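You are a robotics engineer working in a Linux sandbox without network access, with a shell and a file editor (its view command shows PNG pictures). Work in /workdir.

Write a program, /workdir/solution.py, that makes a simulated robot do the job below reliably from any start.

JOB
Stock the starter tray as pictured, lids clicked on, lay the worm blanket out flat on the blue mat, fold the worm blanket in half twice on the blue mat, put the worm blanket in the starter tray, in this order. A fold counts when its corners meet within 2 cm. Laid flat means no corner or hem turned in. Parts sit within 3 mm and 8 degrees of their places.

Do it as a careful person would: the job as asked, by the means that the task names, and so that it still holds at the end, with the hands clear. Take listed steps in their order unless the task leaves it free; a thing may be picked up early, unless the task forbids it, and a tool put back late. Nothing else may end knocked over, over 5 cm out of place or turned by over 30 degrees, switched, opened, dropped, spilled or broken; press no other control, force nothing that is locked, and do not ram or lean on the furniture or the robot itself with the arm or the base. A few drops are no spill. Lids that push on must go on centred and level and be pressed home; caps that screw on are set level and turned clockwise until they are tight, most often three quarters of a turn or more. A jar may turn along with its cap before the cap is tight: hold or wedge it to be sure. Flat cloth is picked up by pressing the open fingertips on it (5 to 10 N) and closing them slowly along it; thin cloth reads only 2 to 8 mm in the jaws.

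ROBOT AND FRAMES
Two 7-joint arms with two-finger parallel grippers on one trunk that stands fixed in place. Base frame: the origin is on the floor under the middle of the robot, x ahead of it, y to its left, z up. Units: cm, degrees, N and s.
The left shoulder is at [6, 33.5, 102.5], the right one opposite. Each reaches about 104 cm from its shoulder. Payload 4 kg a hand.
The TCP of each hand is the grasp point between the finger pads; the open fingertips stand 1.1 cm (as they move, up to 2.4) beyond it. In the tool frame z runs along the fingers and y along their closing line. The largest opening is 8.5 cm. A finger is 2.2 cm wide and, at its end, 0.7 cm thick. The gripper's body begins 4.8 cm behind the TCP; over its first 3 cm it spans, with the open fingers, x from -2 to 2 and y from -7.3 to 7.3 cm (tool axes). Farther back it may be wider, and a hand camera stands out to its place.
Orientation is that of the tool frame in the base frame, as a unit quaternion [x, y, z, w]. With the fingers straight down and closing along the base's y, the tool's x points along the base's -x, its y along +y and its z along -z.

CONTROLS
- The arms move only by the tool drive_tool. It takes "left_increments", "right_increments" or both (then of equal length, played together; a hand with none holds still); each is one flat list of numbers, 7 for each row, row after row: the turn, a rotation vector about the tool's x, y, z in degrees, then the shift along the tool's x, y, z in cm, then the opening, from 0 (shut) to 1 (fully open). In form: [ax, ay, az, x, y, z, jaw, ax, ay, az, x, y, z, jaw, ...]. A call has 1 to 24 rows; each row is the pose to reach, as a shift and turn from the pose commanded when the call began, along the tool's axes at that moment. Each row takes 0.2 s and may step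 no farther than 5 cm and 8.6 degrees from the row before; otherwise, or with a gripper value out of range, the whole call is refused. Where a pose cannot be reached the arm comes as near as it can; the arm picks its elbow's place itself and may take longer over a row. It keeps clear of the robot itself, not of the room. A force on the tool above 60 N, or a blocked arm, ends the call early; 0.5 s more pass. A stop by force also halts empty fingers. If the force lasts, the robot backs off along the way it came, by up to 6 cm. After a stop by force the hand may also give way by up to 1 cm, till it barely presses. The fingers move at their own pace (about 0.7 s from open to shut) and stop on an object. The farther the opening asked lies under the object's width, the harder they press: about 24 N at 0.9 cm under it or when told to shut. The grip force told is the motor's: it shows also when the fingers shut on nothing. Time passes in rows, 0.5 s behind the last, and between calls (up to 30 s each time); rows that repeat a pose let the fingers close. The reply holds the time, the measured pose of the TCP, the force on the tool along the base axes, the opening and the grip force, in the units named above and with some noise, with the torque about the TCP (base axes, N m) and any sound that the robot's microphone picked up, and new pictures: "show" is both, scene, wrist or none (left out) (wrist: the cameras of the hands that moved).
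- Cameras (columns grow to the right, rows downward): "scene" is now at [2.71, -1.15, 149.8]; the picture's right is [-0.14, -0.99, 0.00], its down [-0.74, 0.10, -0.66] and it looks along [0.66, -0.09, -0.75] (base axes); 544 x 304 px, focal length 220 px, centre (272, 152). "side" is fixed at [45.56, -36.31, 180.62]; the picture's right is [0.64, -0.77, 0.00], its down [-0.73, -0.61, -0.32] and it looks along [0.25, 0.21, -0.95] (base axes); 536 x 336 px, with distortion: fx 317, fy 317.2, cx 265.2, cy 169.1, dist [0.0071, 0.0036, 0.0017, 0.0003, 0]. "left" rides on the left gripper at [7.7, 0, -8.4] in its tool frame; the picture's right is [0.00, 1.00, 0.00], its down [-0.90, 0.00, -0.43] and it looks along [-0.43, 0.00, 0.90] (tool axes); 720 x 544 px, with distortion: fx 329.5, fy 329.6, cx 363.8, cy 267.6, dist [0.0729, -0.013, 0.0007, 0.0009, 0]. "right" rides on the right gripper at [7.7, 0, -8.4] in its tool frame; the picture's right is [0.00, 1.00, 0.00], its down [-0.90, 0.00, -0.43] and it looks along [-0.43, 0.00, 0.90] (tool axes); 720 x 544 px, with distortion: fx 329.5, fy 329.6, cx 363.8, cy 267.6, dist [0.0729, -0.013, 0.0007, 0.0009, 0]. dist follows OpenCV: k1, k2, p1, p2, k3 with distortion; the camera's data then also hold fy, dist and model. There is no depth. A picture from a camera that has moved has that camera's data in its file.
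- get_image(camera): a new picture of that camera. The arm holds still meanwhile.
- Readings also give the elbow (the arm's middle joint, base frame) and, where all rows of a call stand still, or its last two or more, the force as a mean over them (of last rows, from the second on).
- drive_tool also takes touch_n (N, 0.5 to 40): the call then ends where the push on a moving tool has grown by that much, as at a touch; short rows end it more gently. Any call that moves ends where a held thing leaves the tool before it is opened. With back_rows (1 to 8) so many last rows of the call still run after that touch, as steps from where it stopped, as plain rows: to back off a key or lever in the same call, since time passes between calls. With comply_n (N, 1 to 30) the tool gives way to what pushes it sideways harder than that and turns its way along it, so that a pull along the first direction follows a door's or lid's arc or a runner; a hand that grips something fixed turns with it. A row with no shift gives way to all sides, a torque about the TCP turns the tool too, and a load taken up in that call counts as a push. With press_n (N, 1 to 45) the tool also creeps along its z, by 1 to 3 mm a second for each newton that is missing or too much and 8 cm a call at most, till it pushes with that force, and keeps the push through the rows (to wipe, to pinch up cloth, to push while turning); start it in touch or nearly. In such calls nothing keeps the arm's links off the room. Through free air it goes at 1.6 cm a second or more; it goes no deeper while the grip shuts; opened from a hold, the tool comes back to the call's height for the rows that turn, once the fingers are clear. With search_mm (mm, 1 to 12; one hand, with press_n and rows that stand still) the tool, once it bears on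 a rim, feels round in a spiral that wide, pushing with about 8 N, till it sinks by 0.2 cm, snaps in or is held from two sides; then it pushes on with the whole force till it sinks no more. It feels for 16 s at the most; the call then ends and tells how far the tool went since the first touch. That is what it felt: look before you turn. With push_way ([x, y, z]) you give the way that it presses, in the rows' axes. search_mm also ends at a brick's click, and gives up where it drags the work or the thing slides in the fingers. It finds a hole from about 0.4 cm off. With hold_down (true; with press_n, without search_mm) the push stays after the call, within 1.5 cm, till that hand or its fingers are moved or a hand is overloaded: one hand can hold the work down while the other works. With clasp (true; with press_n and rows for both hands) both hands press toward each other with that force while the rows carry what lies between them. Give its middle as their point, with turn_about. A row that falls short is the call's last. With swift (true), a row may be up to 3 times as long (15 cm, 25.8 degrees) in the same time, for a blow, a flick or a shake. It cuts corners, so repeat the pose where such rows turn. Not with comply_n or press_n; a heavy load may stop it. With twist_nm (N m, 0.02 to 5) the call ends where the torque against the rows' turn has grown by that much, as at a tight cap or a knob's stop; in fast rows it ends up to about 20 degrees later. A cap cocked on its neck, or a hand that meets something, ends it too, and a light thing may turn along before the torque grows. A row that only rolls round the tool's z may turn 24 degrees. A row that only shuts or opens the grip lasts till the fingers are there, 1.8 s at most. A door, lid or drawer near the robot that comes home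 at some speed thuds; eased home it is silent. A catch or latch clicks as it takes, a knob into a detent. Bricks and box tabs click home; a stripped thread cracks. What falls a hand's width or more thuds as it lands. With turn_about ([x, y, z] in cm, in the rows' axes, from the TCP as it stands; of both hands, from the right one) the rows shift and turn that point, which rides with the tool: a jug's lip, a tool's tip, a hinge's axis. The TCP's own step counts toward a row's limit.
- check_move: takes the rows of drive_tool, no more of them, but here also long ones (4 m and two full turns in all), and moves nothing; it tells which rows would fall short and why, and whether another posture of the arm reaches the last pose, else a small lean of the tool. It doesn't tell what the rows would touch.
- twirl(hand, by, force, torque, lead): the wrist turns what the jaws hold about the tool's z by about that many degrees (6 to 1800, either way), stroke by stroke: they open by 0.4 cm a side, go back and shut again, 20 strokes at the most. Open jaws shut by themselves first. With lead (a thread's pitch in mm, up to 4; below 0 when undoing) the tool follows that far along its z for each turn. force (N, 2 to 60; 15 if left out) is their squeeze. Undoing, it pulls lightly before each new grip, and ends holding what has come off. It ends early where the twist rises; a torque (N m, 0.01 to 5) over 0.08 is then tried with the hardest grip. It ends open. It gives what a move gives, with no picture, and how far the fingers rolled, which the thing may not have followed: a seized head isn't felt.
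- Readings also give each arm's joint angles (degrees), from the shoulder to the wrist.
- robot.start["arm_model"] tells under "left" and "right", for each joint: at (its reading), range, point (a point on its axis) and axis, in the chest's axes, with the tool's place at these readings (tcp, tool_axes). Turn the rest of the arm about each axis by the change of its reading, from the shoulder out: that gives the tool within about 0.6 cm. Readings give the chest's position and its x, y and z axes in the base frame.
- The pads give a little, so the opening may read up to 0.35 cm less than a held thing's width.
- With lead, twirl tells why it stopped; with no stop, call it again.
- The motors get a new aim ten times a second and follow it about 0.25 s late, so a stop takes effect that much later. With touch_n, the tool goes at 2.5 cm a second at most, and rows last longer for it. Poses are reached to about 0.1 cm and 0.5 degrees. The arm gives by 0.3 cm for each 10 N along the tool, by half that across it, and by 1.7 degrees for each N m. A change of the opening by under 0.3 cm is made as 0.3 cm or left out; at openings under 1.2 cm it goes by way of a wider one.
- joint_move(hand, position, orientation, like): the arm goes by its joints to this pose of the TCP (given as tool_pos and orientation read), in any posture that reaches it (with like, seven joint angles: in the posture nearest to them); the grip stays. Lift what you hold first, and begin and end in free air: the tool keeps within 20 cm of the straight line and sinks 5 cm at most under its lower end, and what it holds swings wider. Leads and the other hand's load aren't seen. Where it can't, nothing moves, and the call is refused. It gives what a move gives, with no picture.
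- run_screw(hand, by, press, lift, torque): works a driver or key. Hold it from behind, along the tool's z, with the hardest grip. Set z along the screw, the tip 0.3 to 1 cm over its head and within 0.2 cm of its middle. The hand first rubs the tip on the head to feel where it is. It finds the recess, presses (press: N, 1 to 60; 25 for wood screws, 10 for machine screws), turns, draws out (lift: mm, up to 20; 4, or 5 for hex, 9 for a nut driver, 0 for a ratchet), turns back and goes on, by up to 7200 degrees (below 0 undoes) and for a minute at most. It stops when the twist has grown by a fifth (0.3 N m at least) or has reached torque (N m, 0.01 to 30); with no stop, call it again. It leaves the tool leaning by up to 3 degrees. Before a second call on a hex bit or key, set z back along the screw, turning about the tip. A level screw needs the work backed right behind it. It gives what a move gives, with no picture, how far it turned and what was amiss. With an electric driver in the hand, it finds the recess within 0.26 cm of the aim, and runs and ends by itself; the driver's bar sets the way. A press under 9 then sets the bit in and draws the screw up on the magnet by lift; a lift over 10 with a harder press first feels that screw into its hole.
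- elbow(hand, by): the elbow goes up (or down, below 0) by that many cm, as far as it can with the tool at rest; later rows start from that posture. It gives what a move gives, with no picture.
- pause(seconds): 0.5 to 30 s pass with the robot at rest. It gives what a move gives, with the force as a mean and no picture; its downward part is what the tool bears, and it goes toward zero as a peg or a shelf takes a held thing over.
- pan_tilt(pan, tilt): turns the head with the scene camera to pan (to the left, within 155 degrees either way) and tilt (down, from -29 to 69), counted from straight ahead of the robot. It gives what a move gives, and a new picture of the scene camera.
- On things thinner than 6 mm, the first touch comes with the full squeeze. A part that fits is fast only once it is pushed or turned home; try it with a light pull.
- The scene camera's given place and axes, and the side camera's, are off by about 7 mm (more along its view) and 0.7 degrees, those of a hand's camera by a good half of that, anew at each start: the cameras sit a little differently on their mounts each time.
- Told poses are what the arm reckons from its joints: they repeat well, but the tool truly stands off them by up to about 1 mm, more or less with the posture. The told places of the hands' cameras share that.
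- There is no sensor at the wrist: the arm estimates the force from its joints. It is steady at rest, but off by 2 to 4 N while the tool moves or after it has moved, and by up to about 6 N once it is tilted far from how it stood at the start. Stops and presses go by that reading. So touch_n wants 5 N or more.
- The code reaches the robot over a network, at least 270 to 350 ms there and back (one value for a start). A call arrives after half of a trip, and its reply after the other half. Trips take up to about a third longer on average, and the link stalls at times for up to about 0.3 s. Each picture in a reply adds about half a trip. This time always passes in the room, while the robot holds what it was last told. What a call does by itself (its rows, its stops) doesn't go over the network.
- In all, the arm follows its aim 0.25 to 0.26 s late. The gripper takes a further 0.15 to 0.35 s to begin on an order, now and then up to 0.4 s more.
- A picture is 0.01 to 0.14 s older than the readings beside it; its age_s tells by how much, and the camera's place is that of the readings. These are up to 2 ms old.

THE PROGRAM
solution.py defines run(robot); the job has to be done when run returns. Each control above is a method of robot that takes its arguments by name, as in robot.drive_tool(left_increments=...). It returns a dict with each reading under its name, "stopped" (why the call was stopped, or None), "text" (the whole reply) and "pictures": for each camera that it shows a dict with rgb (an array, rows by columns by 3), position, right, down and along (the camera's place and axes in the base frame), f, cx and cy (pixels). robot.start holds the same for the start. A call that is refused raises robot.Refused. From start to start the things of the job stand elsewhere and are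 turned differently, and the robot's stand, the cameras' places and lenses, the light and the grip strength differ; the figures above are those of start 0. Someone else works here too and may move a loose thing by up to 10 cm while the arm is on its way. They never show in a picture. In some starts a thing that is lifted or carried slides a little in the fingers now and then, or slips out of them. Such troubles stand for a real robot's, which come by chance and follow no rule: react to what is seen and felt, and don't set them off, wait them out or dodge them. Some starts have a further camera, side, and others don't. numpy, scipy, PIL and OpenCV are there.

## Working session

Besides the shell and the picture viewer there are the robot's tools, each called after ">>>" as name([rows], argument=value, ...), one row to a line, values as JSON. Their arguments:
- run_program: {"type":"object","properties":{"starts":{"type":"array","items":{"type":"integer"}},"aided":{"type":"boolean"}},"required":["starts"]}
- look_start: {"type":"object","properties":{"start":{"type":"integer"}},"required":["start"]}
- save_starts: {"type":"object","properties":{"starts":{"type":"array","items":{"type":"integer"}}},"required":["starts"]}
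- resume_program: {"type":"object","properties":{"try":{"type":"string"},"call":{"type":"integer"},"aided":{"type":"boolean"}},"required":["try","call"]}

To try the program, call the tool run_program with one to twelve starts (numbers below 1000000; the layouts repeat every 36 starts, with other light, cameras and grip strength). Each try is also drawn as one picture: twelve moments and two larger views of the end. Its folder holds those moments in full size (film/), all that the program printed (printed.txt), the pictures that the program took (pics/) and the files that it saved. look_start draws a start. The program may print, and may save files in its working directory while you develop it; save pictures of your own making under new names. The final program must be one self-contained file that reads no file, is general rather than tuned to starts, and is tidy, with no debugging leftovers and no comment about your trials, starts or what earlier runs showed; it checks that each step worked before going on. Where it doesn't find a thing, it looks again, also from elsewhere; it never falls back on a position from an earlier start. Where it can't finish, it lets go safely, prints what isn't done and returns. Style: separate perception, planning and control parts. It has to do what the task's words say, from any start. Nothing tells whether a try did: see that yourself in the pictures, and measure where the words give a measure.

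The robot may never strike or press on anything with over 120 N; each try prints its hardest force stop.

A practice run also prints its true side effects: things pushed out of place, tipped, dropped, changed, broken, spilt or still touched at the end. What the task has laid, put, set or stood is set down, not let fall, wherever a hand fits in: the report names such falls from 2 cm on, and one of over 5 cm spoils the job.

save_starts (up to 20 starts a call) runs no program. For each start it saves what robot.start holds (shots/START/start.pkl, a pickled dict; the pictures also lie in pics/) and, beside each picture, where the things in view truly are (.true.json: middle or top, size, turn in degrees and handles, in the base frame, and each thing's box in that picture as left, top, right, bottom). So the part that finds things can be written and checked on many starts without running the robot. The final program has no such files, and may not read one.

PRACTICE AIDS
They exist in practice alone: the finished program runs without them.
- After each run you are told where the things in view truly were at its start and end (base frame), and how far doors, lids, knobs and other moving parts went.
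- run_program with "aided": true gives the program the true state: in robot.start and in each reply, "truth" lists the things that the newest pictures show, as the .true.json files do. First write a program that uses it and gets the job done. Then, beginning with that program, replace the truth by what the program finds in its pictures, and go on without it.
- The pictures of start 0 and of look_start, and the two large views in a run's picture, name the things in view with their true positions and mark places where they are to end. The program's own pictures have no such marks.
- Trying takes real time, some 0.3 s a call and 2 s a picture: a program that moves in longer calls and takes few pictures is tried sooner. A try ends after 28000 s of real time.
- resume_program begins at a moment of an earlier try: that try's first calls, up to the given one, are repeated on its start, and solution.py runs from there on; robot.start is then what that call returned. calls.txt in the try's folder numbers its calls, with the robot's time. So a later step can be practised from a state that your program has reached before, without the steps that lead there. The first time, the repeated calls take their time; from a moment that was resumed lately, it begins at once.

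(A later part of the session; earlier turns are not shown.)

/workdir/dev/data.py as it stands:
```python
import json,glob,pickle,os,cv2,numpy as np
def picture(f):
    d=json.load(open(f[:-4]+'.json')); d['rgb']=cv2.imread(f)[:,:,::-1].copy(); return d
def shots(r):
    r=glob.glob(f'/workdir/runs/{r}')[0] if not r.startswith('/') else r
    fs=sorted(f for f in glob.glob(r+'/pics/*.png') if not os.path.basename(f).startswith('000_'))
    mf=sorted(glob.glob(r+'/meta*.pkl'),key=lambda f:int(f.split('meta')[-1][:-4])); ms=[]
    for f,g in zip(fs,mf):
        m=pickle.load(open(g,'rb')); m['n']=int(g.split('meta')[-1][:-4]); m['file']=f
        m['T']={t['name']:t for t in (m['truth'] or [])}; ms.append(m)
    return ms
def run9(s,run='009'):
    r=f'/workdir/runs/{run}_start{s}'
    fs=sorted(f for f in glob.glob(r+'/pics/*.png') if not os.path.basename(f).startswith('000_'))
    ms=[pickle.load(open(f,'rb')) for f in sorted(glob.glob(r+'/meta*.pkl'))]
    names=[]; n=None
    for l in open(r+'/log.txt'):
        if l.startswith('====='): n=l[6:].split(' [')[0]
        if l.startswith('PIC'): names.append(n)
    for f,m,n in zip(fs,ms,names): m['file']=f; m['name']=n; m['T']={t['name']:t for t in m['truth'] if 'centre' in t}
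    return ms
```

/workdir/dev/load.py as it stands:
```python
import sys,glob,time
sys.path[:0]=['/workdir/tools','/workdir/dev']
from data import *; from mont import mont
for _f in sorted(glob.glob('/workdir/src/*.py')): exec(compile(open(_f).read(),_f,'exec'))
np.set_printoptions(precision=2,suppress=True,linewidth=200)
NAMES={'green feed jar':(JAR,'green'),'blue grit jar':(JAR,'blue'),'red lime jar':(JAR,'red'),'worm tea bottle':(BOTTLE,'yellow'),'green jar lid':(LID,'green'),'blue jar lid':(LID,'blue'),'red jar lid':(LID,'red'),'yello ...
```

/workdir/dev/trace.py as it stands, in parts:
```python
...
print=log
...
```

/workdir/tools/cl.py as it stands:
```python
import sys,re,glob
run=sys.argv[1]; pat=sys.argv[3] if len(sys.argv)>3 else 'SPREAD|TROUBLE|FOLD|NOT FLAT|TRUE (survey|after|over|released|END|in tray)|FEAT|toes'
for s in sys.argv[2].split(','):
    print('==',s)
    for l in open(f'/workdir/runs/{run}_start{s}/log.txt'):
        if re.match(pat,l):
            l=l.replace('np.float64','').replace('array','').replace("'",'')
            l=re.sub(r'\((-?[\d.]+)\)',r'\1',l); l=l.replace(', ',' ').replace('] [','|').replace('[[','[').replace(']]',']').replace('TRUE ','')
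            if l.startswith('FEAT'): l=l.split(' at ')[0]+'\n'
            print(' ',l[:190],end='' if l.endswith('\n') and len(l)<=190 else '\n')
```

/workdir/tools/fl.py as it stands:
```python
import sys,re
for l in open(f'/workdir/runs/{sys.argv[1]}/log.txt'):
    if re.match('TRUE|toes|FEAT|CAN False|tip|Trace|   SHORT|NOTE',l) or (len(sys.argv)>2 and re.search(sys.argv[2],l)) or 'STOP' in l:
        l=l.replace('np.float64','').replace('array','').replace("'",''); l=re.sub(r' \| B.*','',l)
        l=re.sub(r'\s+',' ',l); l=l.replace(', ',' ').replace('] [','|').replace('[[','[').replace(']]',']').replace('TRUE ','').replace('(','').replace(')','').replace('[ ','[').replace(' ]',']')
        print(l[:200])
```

```bash
cd /workdir && python tools/show.py 014 0,1,2,3 survey 0:8 8 0.31 && cp v/a.png v/b.png && python tools/cl.py 014 0,1 'SPREAD|TROUBLE|FOLD|NOT FLAT|TRUE (survey|drawn)' | head -70
```

```text
== 0
  survey [65.1 10.3 74.3|60.9 -3.6 75.1|66.4 13.2 79.0|67.2 19.8 74.3] open 0.23 top 80.8 dist [14.5 18.1 8.1 9.7 5.7 24.2]
  SPREAD 26.2 -1 plain
  drawn [77.6 2.7 74.3|55.0 27.7 74.7|65.6 6.6 74.3|80.0 26.4 74.9] open 0.36 top 78.8 dist [33.7 23.6 24.5 23.8 12.6 25.0]
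  survey [77.6 2.7 74.3|55.3 27.9 74.5|65.6 6.6 74.3|78.8 26.5 74.3] open 0.37 top 78.8 dist [33.7 23.7 23.9 23.8 12.6 23.5]
  survey [60.2 25.6 77.1|49.3 -2.2 72.9|55.9 2.0 74.5|53.9 8.4 76.6] open 0.38 top 77.4 dist [30.2 8.0 7.0 18.3 24.1 12.1]
  TROUBLE the blanket is not in the fingers
  survey [58.6 31.0 78.3|49.1 -2.6 73.1|55.9 2.0 74.4|53.6 7.6 76.5] open 0.39 top 78.3 dist [35.3 8.3 6.4 24.0 29.4 11.7]
  SPREAD 36.3 -1 plain
  drawn [55.9 26.1 77.8|56.0 -8.6 74.3|81.5 -9.6 74.5|79.5 27.5 74.7] open 0.9 top 77.8 dist [34.9 25.5 37.2 23.8 44.1 43.1]
  survey [54.6 27.7 75.5|56.0 -8.7 74.3|81.5 -9.6 74.5|79.5 27.5 74.7] open 0.92 top 76.7 dist [36.4 25.5 37.2 24.9 46.0 43.2]
  survey [54.3 27.7 74.7|55.4 -8.3 74.3|80.7 -9.8 74.7|79.5 27.4 74.7] open 0.92 top 76.0 dist [36.0 25.3 37.2 25.2 45.9 43.1]
  FOLD 1 0 {left: (-41 9) right: (45 0)}
  survey [54.4 27.8 74.6|55.0 29.8 77.4|79.7 29.9 75.8|80.4 26.3 74.3] open 0.48 top 78.6 dist [3.5 24.8 4.0 26.0 25.4 25.8]
  FOLD 2 0 {left: (43 0) right: (-8 47)}
  survey [54.3 27.7 74.4|56.3 31.3 74.2|70.1 29.4 77.2|74.1 15.7 74.4] open 0.31 top 81.4 dist [4.1 14.2 14.5 23.2 16.1 23.7]
== 1
  survey [71.5 17.3 74.3|68.8 3.6 76.8|74.2 19.9 77.4|75.2 27.4 74.3] open 0.25 top 79.9 dist [14.2 17.2 8.2 10.8 4.9 24.8]
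  SPREAD 26.2 -1 press
  drawn [80.2 4.0 74.3|54.7 27.5 75.0|65.3 4.8 74.3|80.9 26.0 74.3] open 0.37 top 78.7 dist [34.7 25.1 26.3 22.0 14.9 26.3]
  survey [80.2 4.0 74.3|54.7 27.0 76.3|65.3 4.8 74.3|80.6 26.1 74.3] open 0.38 top 78.6 dist [34.4 24.7 26.2 22.1 14.9 26.0]
  survey [65.6 -14.3 74.4|60.2 6.2 74.3|60.4 29.1 75.9|55.8 -5.2 74.3] open 0.34 top 78.0 dist [21.2 23.0 34.6 13.4 43.7 12.2]
  survey [57.1 -15.6 75.2|73.9 13.7 74.3|55.8 28.0 74.8|74.6 -0.7 74.3] open 0.58 top 76.9 dist [33.8 23.1 34.3 23.0 43.6 14.4]
  SPREAD 26.2 1 press
  drawn [56.5 -10.7 74.6|64.5 23.2 74.4|79.0 26.9 75.7|79.6 -9.1 76.7] open 0.75 top 77.0 dist [34.8 15.0 36.0 23.3 43.8 35.7]
  survey [57.7 -10.4 75.0|64.5 23.1 74.4|78.8 26.8 75.9|81.0 -9.6 75.3] open 0.76 top 77.2 dist [34.2 14.8 36.5 23.3 42.8 36.6]
  SPREAD 36.3 1 press
  drawn [55.0 -9.6 74.5|56.6 26.7 76.2|80.6 26.7 76.7|80.0 -8.2 76.4] open 0.9 top 76.7 dist [36.4 24.0 34.9 25.1 44.5 42.0]
  survey [55.0 -9.6 74.5|56.7 26.6 76.2|81.4 27.6 75.8|81.3 -8.3 75.1] open 0.94 top 76.2 dist [36.3 24.7 35.9 26.3 45.6 42.7]
  survey [55.3 -9.0 74.5|56.7 26.8 76.2|82.4 28.3 75.7|81.4 -8.2 75.2] open 0.95 top 76.2 dist [35.9 25.7 36.5 26.1 46.1 42.8]
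  FOLD 1 0 {left: (-44 9) right: (45 0)}
  survey [57.0 26.8 75.4|56.1 27.0 75.9|82.8 28.8 74.4|83.3 28.9 76.1] open 0.45 top 76.4 dist [1.0 26.8 1.8 26.4 25.9 27.3]
  FOLD 2 0 {left: (43 1) right: (-2 55)}
  survey [55.2 30.2 75.2|56.1 26.8 76.0|68.6 26.7 77.6|66.0 27.7 77.2] open 0.23 top 78.3 dist [3.6 12.6 2.8 11.3 14.1 10.0]
```

View /workdir/v/b.png

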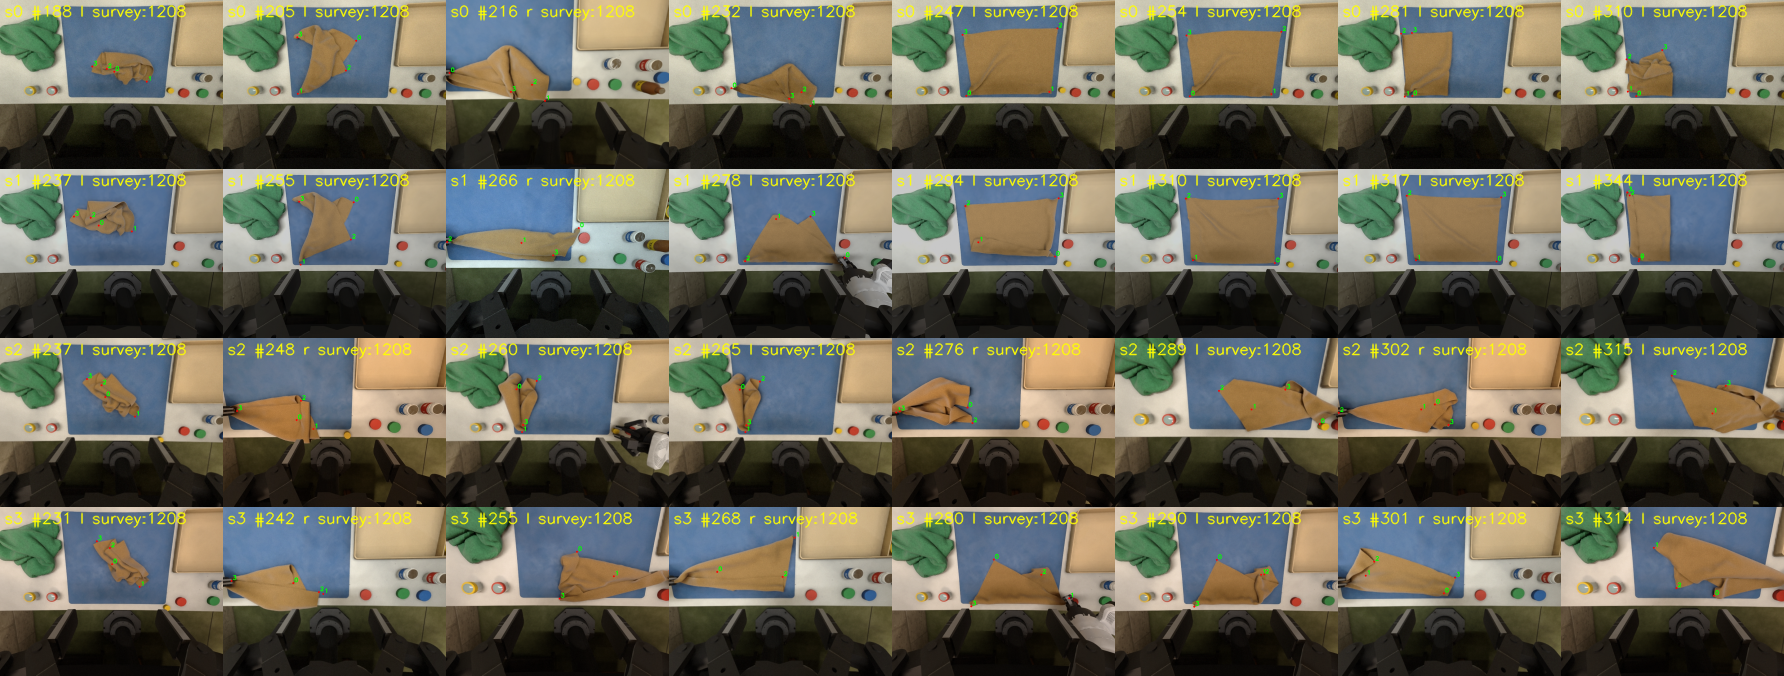

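View /workdir/start0/pics/000_side.png

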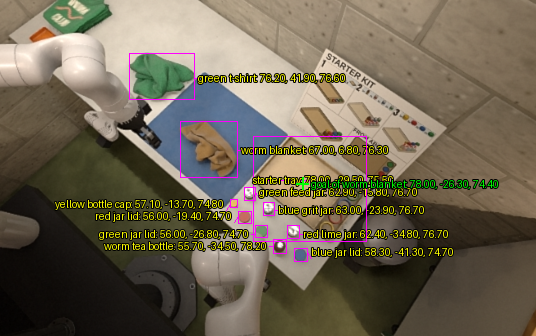

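```bash
cd /workdir && python tools/fl.py 022_start0 | cut -c1-170 | sed -n 1,60p; python - <<'E'
import glob,pickle
for r in ('022','023'):
    mf=sorted(glob.glob(f'/workdir/runs/{r}_start0/meta*.pkl'),key=lambda f:int(f.split('meta')[-1][:-4]))
    print(r,[(i,pickle.load(open(f,'rb'))['who'].split(':')[0],pickle.load(open(f,'rb'))['who'].split('<')[1],pickle.load(open(f,'rb'))['cam'][0]) for i,f in enumerate(mf)])
E
python tools/sp.py 022_start0 8:17 3 0.6 && cp v/a.png v/b.png
```

```text
start [54.3 27.7 74.7|55.4 -8.3 74.3|80.7 -9.8 74.7|79.5 27.4 74.7] open 0.92 top 76.0 dist [36.0 25.3 37.2 25.2 45.9 43.1] 
FEAT start cover 0.98 {-1 1: [54.4 27.2] -1 -1: [54.8 -8.7] 1 -1: [80.5 -9.8] 1 1: [79.5 27.1]} flaw [4.9 1.5 1.3 2.3] 
pinched [53.8 26.6 74.7|54.8 -7.4 74.6|81.3 -8.2 74.6|80.1 26.3 74.3] open 0.89 top 76.4 dist [34.0 26.5 34.5 26.3 44.4 42.1] 
toes {left: [78.  9.11] right: [55.92 9.62]} {left: [78.33 9.16 74.93] -1 0.21 right: [55.82 9.59 74.85] -1 0.23} 
hanging [53.8 19.3 76.9|55.2 18.8 76.6|81.4 17.0 75.7|80.8 18.4 75.9] open 0.08 top 94.4 dist [1.5 26.3 1.5 27.0 27.7 25.6] 
toes {left: [79.09 18.81 93.08] -1 0.21 right: [56.52 18.85 93.03] 0 0.23} 
laid [54.5 14.5 75.2|54.8 13.6 74.8|82.4 14.3 74.3|81.9 14.8 74.6] open 0.46 top 76.6 dist [1.0 27.6 0.8 27.4 27.9 27.1] 
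opened [54.6 14.5 75.1|54.9 13.5 74.8|82.4 14.3 74.3|81.8 14.8 74.6] open 0.5 top 75.8 dist [1.1 27.5 0.8 27.2 27.8 26.9] 
released [54.6 14.5 75.1|54.9 13.5 74.8|82.4 14.3 74.3|81.8 14.8 74.6] open 0.5 top 75.8 dist [1.1 27.5 0.8 27.2 27.8 26.9] 
fold1 [54.6 14.5 75.1|54.9 13.5 74.8|82.4 14.3 74.3|81.8 14.8 74.6] open 0.5 top 75.8 dist [1.1 27.5 0.8 27.2 27.8 26.9] 
FEAT fold1 cover 0.53 {1 1: [81.6 14.5] -1 1: [54.5 14.2] -1 -1: [55.3 -4.0] 1 -1: [82.4 -4.0]} flaw [2.4 0.5 1.8 0.8] 
NOTE edge left 0.6800000000000028 
NOTE edge right -0.09999999999999787 
pushed [55.1 14.7 75.2|54.9 13.5 74.9|82.4 14.3 74.3|81.3 14.6 74.5] open 0.49 top 75.8 dist [1.3 27.5 1.2 26.2 27.3 26.4] 
pinched [56.1 14.4 75.0|56.2 14.0 74.9|80.9 14.8 74.3|80.2 14.8 74.5] open 0.45 top 76.8 dist [0.4 24.7 0.7 24.1 24.8 24.0] 
toes {left: [68.33 15.05] right: [69.15 -3.92]} {left: [68.42 14.39 74.82] -88 0.27 right: [69.21 -2.71 74.93] 92 0.23} 
lifted [66.7 15.0 76.3|66.9 14.5 76.1|67.7 14.8 75.9|68.7 14.0 76.5] open 0.09 top 89.7 dist [0.6 0.9 1.4 2.2 1.1 1.9] 
hanging [50.8 14.9 76.4|50.9 14.5 76.2|51.8 14.8 76.0|52.7 14.0 76.7] open 0.09 top 89.8 dist [0.5 1.0 1.4 2.1 1.1 1.9] 
swept [55.7 14.5 74.7|55.7 14.2 74.6|56.4 14.4 74.3|58.2 14.1 74.4] open 0.16 top 84.7 dist [0.3 0.8 1.8 2.5 0.8 2.5] 
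laid [60.1 14.4 75.6|60.0 14.1 75.5|60.1 14.1 74.4|61.3 14.1 74.3] open 0.24 top 76.9 dist [0.3 1.1 1.2 1.8 1.2 1.8] 
opened [60.4 14.4 75.6|60.3 14.2 75.5|60.4 14.2 74.4|61.6 14.2 74.3] open 0.26 top 76.1 dist [0.2 1.1 1.2 1.8 1.2 1.8] 
released [60.4 14.4 75.6|60.3 14.2 75.5|60.4 14.2 74.4|61.6 14.2 74.3] open 0.26 top 75.9 dist [0.2 1.1 1.2 1.8 1.2 1.8] 
fold2 [60.4 14.4 75.6|60.3 14.2 75.5|60.4 14.2 74.4|61.6 14.2 74.3] open 0.26 top 75.9 dist [0.2 1.1 1.2 1.8 1.2 1.8] 
FEAT fold2 cover 0.27 {1 1: [73.5 14.3] -1 1: [60.3 14.2] -1 -1: [60.8 -4.3] 1 -1: [73.8 -4.1]} flaw [2.9 0.6 1.1 2.5] 
tip left [60.29 14.24|59.57 15.11] 
tip right [60.76 -4.33|60.36 -4.56] 
pinched [61.3 12.6 77.8|61.1 12.6 77.0|60.6 13.1 75.4|61.7 12.6 74.3] open 0.21 top 78.1 dist [0.8 1.7 1.6 3.5 2.5 2.8] 
toes {left: [60.53 13.36 74.52] -45 right: [60.99 -3.36 74.45] 45} 
 SHORT left 0.9 [14.0 61.7 -43.3 39.1 35.6 67.0 6.4] 
 SHORT right 1.0 [-9.3 52.4 -41.9 58.3 27.0 61.1 19.8] 
hanging [83.7 -18.3 94.3|83.7 -18.9 94.3|84.5 -17.3 92.0|84.0 -30.3 78.2] open 0.12 top 95.3 dist [0.6 2.9 19.0 20.1 2.6 19.7] 
toes {left: [84.98 -17.58 91.03] -43 0.32 right: [84.95 -34.28 90.97] 39 0.36} 
laid [71.3 -18.8 79.0|71.2 -19.5 78.6|71.4 -17.2 76.6|83.6 -30.2 74.5] open 0.24 top 79.7 dist [0.8 3.1 18.0 17.4 2.9 16.9] 
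opened [70.6 -18.4 76.3|70.6 -19.1 76.4|71.2 -17.4 75.2|83.6 -30.2 74.5] open 0.25 top 78.6 dist [0.7 2.2 17.8 17.6 1.6 17.2] 
released [70.6 -18.4 76.3|70.6 -19.1 76.4|71.2 -17.4 75.2|83.6 -30.2 74.5] open 0.26 top 77.7 dist [0.7 2.2 17.8 17.6 1.6 17.2] 
END [70.6 -18.4 76.3|70.6 -19.1 76.4|71.2 -17.4 75.2|83.6 -30.2 74.5] open 0.26 top 77.7 dist [0.7 2.2 17.8 17.6 1.6 17.2] 
022 [(0, 'main', 'run', 'r'), (1, 'survey', 'see', 'l'), (2, 'pics', 'nip', 'l'), (3, 'pics', 'nip', 'r'), (4, 'pics', 'drape', 'l'), (5, 'pics', 'drape', 'r'), (6, 'pics', 'drape', 'l'), (7, 'pics', 'drape', 'r'), (8, 'survey', 'see', 'l'), (9, 'edge_at', 'second', 'l'), (10, 'edge_at', 'second', 'r'), (11, 'pics', 'second', 'l'), (12, 'pics', 'second', 'l'), (13, 'pics', 'second', 'l'), (14, 'pics', 'second', 'r'), (15, 'pics', 'lay', 'l'), (16, 'pics', 'lay', 'r'), (17, 'pics', 'lay', 'l'), (18, 'pics', 'lay', 'r'), (19, 'survey', 'see', 'l'), (20, 'grab', 'pack', 'l'), (21, 'grab', 'pack', 'r'), (22, 'pics', 'grab', 'l'), (23, 'pics', 'grab', 'r'), (24, 'pics', 'drape', 'l'), (25, 'pics', 'drape', 'r'), (26, 'pics', 'drape', 'l'), (27, 'pics', 'drape', 'r'), (28, 'pack', 'main', 'r')]
023 [(0, 'main', 'run', 'r'), (1, 'survey', 'see', 'l'), (2, 'pics', 'nip', 'l'), (3, 'pics', 'nip', 'r'), (4, 'pics', 'drape', 'l'), (5, 'pics', 'drape', 'r'), (6, 'pics', 'drape', 'l'), (7, 'pics', 'drape', 'r'), (8, 'survey', 'see', 'l'), (9, 'edge_at', 'second', 'l'), (10, 'edge_at', 'second', 'r'), (11, 'pics', 'second', 'l'), (12, 'edge_at', 'second', 'l'), (13, 'pics', 'second', 'l'), (14, 'pics', 'second', 'l'), (15, 'pics', 'second', 'r'), (16, 'pics', 'lay', 'l'), (17, 'pics', 'lay', 'r'), (18, 'pics', 'lay', 'l'), (19, 'pics', 'lay', 'r'), (20, 'survey', 'see', 'l'), (21, 'edge_at', 'pack', 'l'), (22, 'edge_at',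 'pack', 'r'), (23, 'pics', 'pack', 'l'), (24, 'pics', 'pack', 'r'), (25, 'pics', 'pack', 'l'), (26, 'pics', 'pack', 'r'), (27, 'pics', 'lay', 'l'), (28, 'pics', 'lay', 'r'), (29, 'pics', 'lay', 'l'), (30, 'pics', 'lay', 'r'), (31, 'pack', 'main', 'r')]
```

View /workdir/v/b.png

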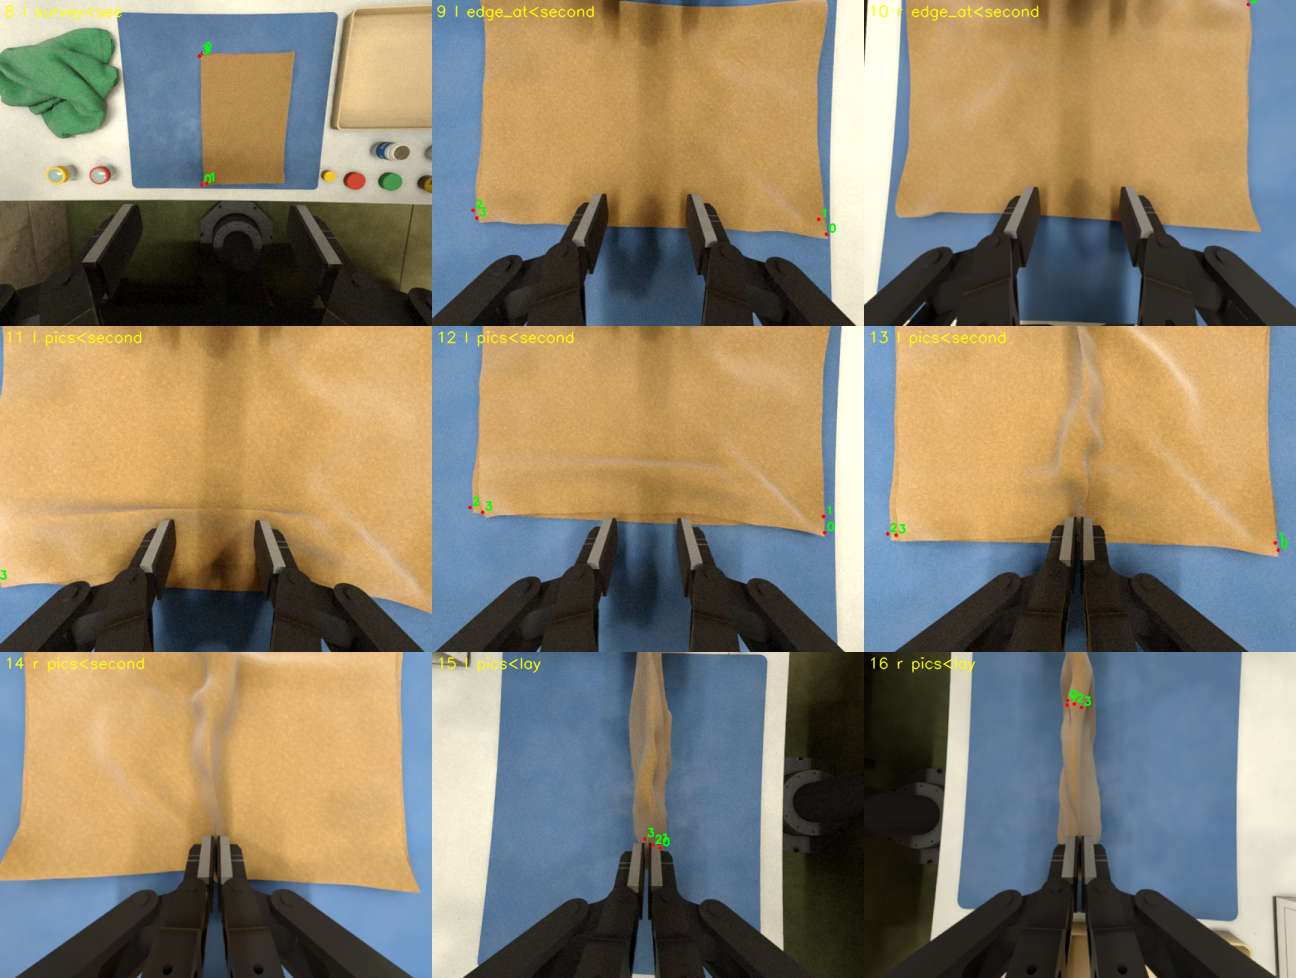

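```bash
cd /workdir && python tools/fl.py 023_start0 | cut -c1-170 | sed -n 10,60p; python tools/sp.py 023_start0 20,21,22,25,26,27,28,29,31 3 0.6 && cp v/a.png v/b.png; python - <<'E'
exec(open('/workdir/dev/load.py').read())
for s in range(0,24):
    fs=glob.glob(f'/workdir/shots/{s}/pics/*scene.true.json')
    if fs:
        T=json.load(open(fs[0])); T=T if isinstance(T,list) else T.get('things',T)
        for t in T:
            if 'blanket' in t['name'] or (s==0 and 'tray' in t['name']): print(s,{k:v for k,v in t.items() if k not in('box',)}) if s<2 else None
E
```

```text
fold1 [55.1 14.8 74.9|55.3 14.5 74.7|82.9 14.4 74.3|82.5 14.7 74.5] open 0.5 top 75.3 dist [0.4 27.6 0.5 27.4 27.8 27.2] 
FEAT fold1 cover 0.53 {-1 1: [55.2 14.6] -1 -1: [55.5 -3.9] 1 -1: [82.7 -4.1] 1 1: [82.5 14.2]} flaw [0.8 1.4 0.2 1.7] 
NOTE edge left 0.860000000000003 
NOTE edge right -0.039999999999997815 
pushed [56.5 14.8 74.7|55.5 14.4 75.1|82.9 14.4 74.3|81.4 14.1 74.7] open 0.5 top 76.3 dist [1.1 27.4 1.6 24.9 26.4 25.9] 
NOTE edge left -0.019999999999997797 
pinched [58.4 14.9 75.0|57.6 14.8 74.9|79.9 14.7 74.3|78.4 14.4 74.5] open 0.41 top 80.2 dist [0.8 22.3 1.5 20.0 21.5 20.8] 
toes {left: [68.88 15.23] right: [69.09 -3.92]} {left: [68.89 14.79 78.36] -89 0.23 right: [69.07 -2.63 78.26] 91 0.21} 
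lifted [64.9 13.1 76.5|67.4 14.7 76.3|69.8 12.9 76.5|71.3 11.8 77.9] open 0.15 top 89.8 dist [3.0 3.0 2.3 6.7 4.9 5.1] 
hanging [77.7 13.0 75.5|80.5 14.9 76.1|81.5 15.3 76.2|81.9 13.0 77.6] open 0.11 top 89.7 dist [3.4 1.1 2.7 4.7 4.5 2.8] 
swept [74.4 13.0 75.0|76.1 15.2 74.3|76.0 15.6 74.5|75.1 14.1 75.1] open 0.18 top 84.7 dist [2.9 0.5 1.8 1.3 3.1 1.7] 
laid [71.6 13.3 74.3|72.2 15.1 74.3|72.2 15.4 74.4|71.1 14.0 75.1] open 0.24 top 76.8 dist [1.9 0.3 1.9 1.2 2.2 1.7] 
opened [71.6 13.3 74.3|71.9 15.1 74.3|71.9 15.4 74.4|70.8 14.0 75.2] open 0.25 top 76.7 dist [1.8 0.3 2.0 1.4 2.1 1.8] 
released [71.6 13.3 74.3|71.9 15.1 74.3|71.9 15.4 74.4|70.8 14.0 75.2] open 0.25 top 76.7 dist [1.8 0.3 2.0 1.4 2.1 1.8] 
fold2 [71.6 13.3 74.3|71.9 15.1 74.3|71.9 15.4 74.4|70.8 14.0 75.2] open 0.25 top 76.7 dist [1.8 0.3 2.0 1.4 2.1 1.8] 
FEAT fold2 cover 0.26 {1 1: [71.8 15.1] -1 1: [58.4 14.5] -1 -1: [59.1 -3.4] 1 -1: [72.4 -3.4]} flaw [1.5 1.8 3.9 1.4] 
NOTE edge left -0.29999999999999805 
NOTE edge right 0.3200000000000025 
toes {left: [58.86 12.63 74.6] right: [58.78 -1.68 74.42]} 
pinched [71.6 13.3 74.3|72.1 15.0 74.3|72.2 15.2 74.5|70.8 14.1 75.0] open 0.24 top 77.0 dist [1.8 0.3 1.8 1.3 2.0 1.7] 
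toes {left: [58.82 12.71] right: [58.76 -1.63]} {left: [60.62 12.72 75.01] -92 0.32 right: [60.5  -1.58 75.04] 97 0.21} 
lifted [63.3 13.4 77.7|63.6 14.7 78.2|64.3 15.2 78.2|66.3 11.7 80.6] open 0.09 top 92.0 dist [1.4 0.9 4.7 4.5 2.1 4.7] 
hanging [86.4 -17.0 77.0|87.4 -15.0 78.2|88.9 -14.6 78.5|89.7 -19.1 81.3] open 0.11 top 91.7 dist [2.5 1.6 5.4 5.8 3.8 5.6] 
swept [84.8 -17.1 74.9|85.7 -15.1 74.5|86.6 -14.2 74.5|85.3 -18.8 75.2] open 0.18 top 84.8 dist [2.2 1.3 4.8 1.8 3.4 3.8] 
laid [84.2 -17.0 74.8|85.3 -15.3 74.5|85.6 -14.8 74.8|83.6 -18.9 75.6] open 0.25 top 78.0 dist [2.0 0.7 4.6 2.1 2.6 4.1] 
opened [84.0 -16.9 74.9|85.1 -15.1 74.6|85.3 -14.7 74.9|83.4 -18.8 75.6] open 0.26 top 78.0 dist [2.1 0.5 4.6 2.1 2.6 4.2] 
released [84.0 -16.9 74.9|85.1 -15.1 74.6|85.3 -14.7 74.9|83.4 -18.8 75.6] open 0.26 top 78.0 dist [2.1 0.5 4.6 2.1 2.6 4.2] 
END [84.0 -16.9 74.9|85.1 -15.1 74.6|85.3 -14.7 74.9|83.4 -18.8 75.6] open 0.26 top 78.0 dist [2.1 0.5 4.6 2.1 2.6 4.2] 
0 {'name': 'worm blanket', 'centre': [67.0, 6.8, 76.3], 'corners': [[65.2, 20.0, 75.6], [60.9, -3.6, 75.1], [68.9, -4.3, 75.3], [73.2, 15.6, 74.8]], 'top_z': 80.8, 'own_corners': [[65.1, 10.3, 74.3], [60.9, -3.6, 75.1], [66.4, 13.2, 79.0], [67.2, 19.8, 74.3]], 'lies_open': 0.23}
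0 {'name': 'starter tray', 'top': [78.0, -26.3, 74.4], 'size': [25.6, 20.4], 'yaw': -90.0}
0 {'name': 'starter tray', 'centre': [78.0, -29.5, 75.5], 'size': [33.0, 21.5, 3.0], 'yaw': -90.0, 'tilt': 0, 'foot_top_z': [74.0, 77.0]}
1 {'name': 'worm blanket', 'centre': [73.8, 14.2, 76.2], 'corners': [[72.8, 28.6, 74.3], [68.8, 3.6, 76.8], [75.1, 3.1, 76.3], [77.3, 25.7, 74.9]], 'top_z': 79.9, 'own_corners': [[71.5, 17.3, 74.3], [68.8, 3.6, 76.8], [74.2, 19.9, 77.4], [75.2, 27.4, 74.3]], 'lies_open': 0.25}
```

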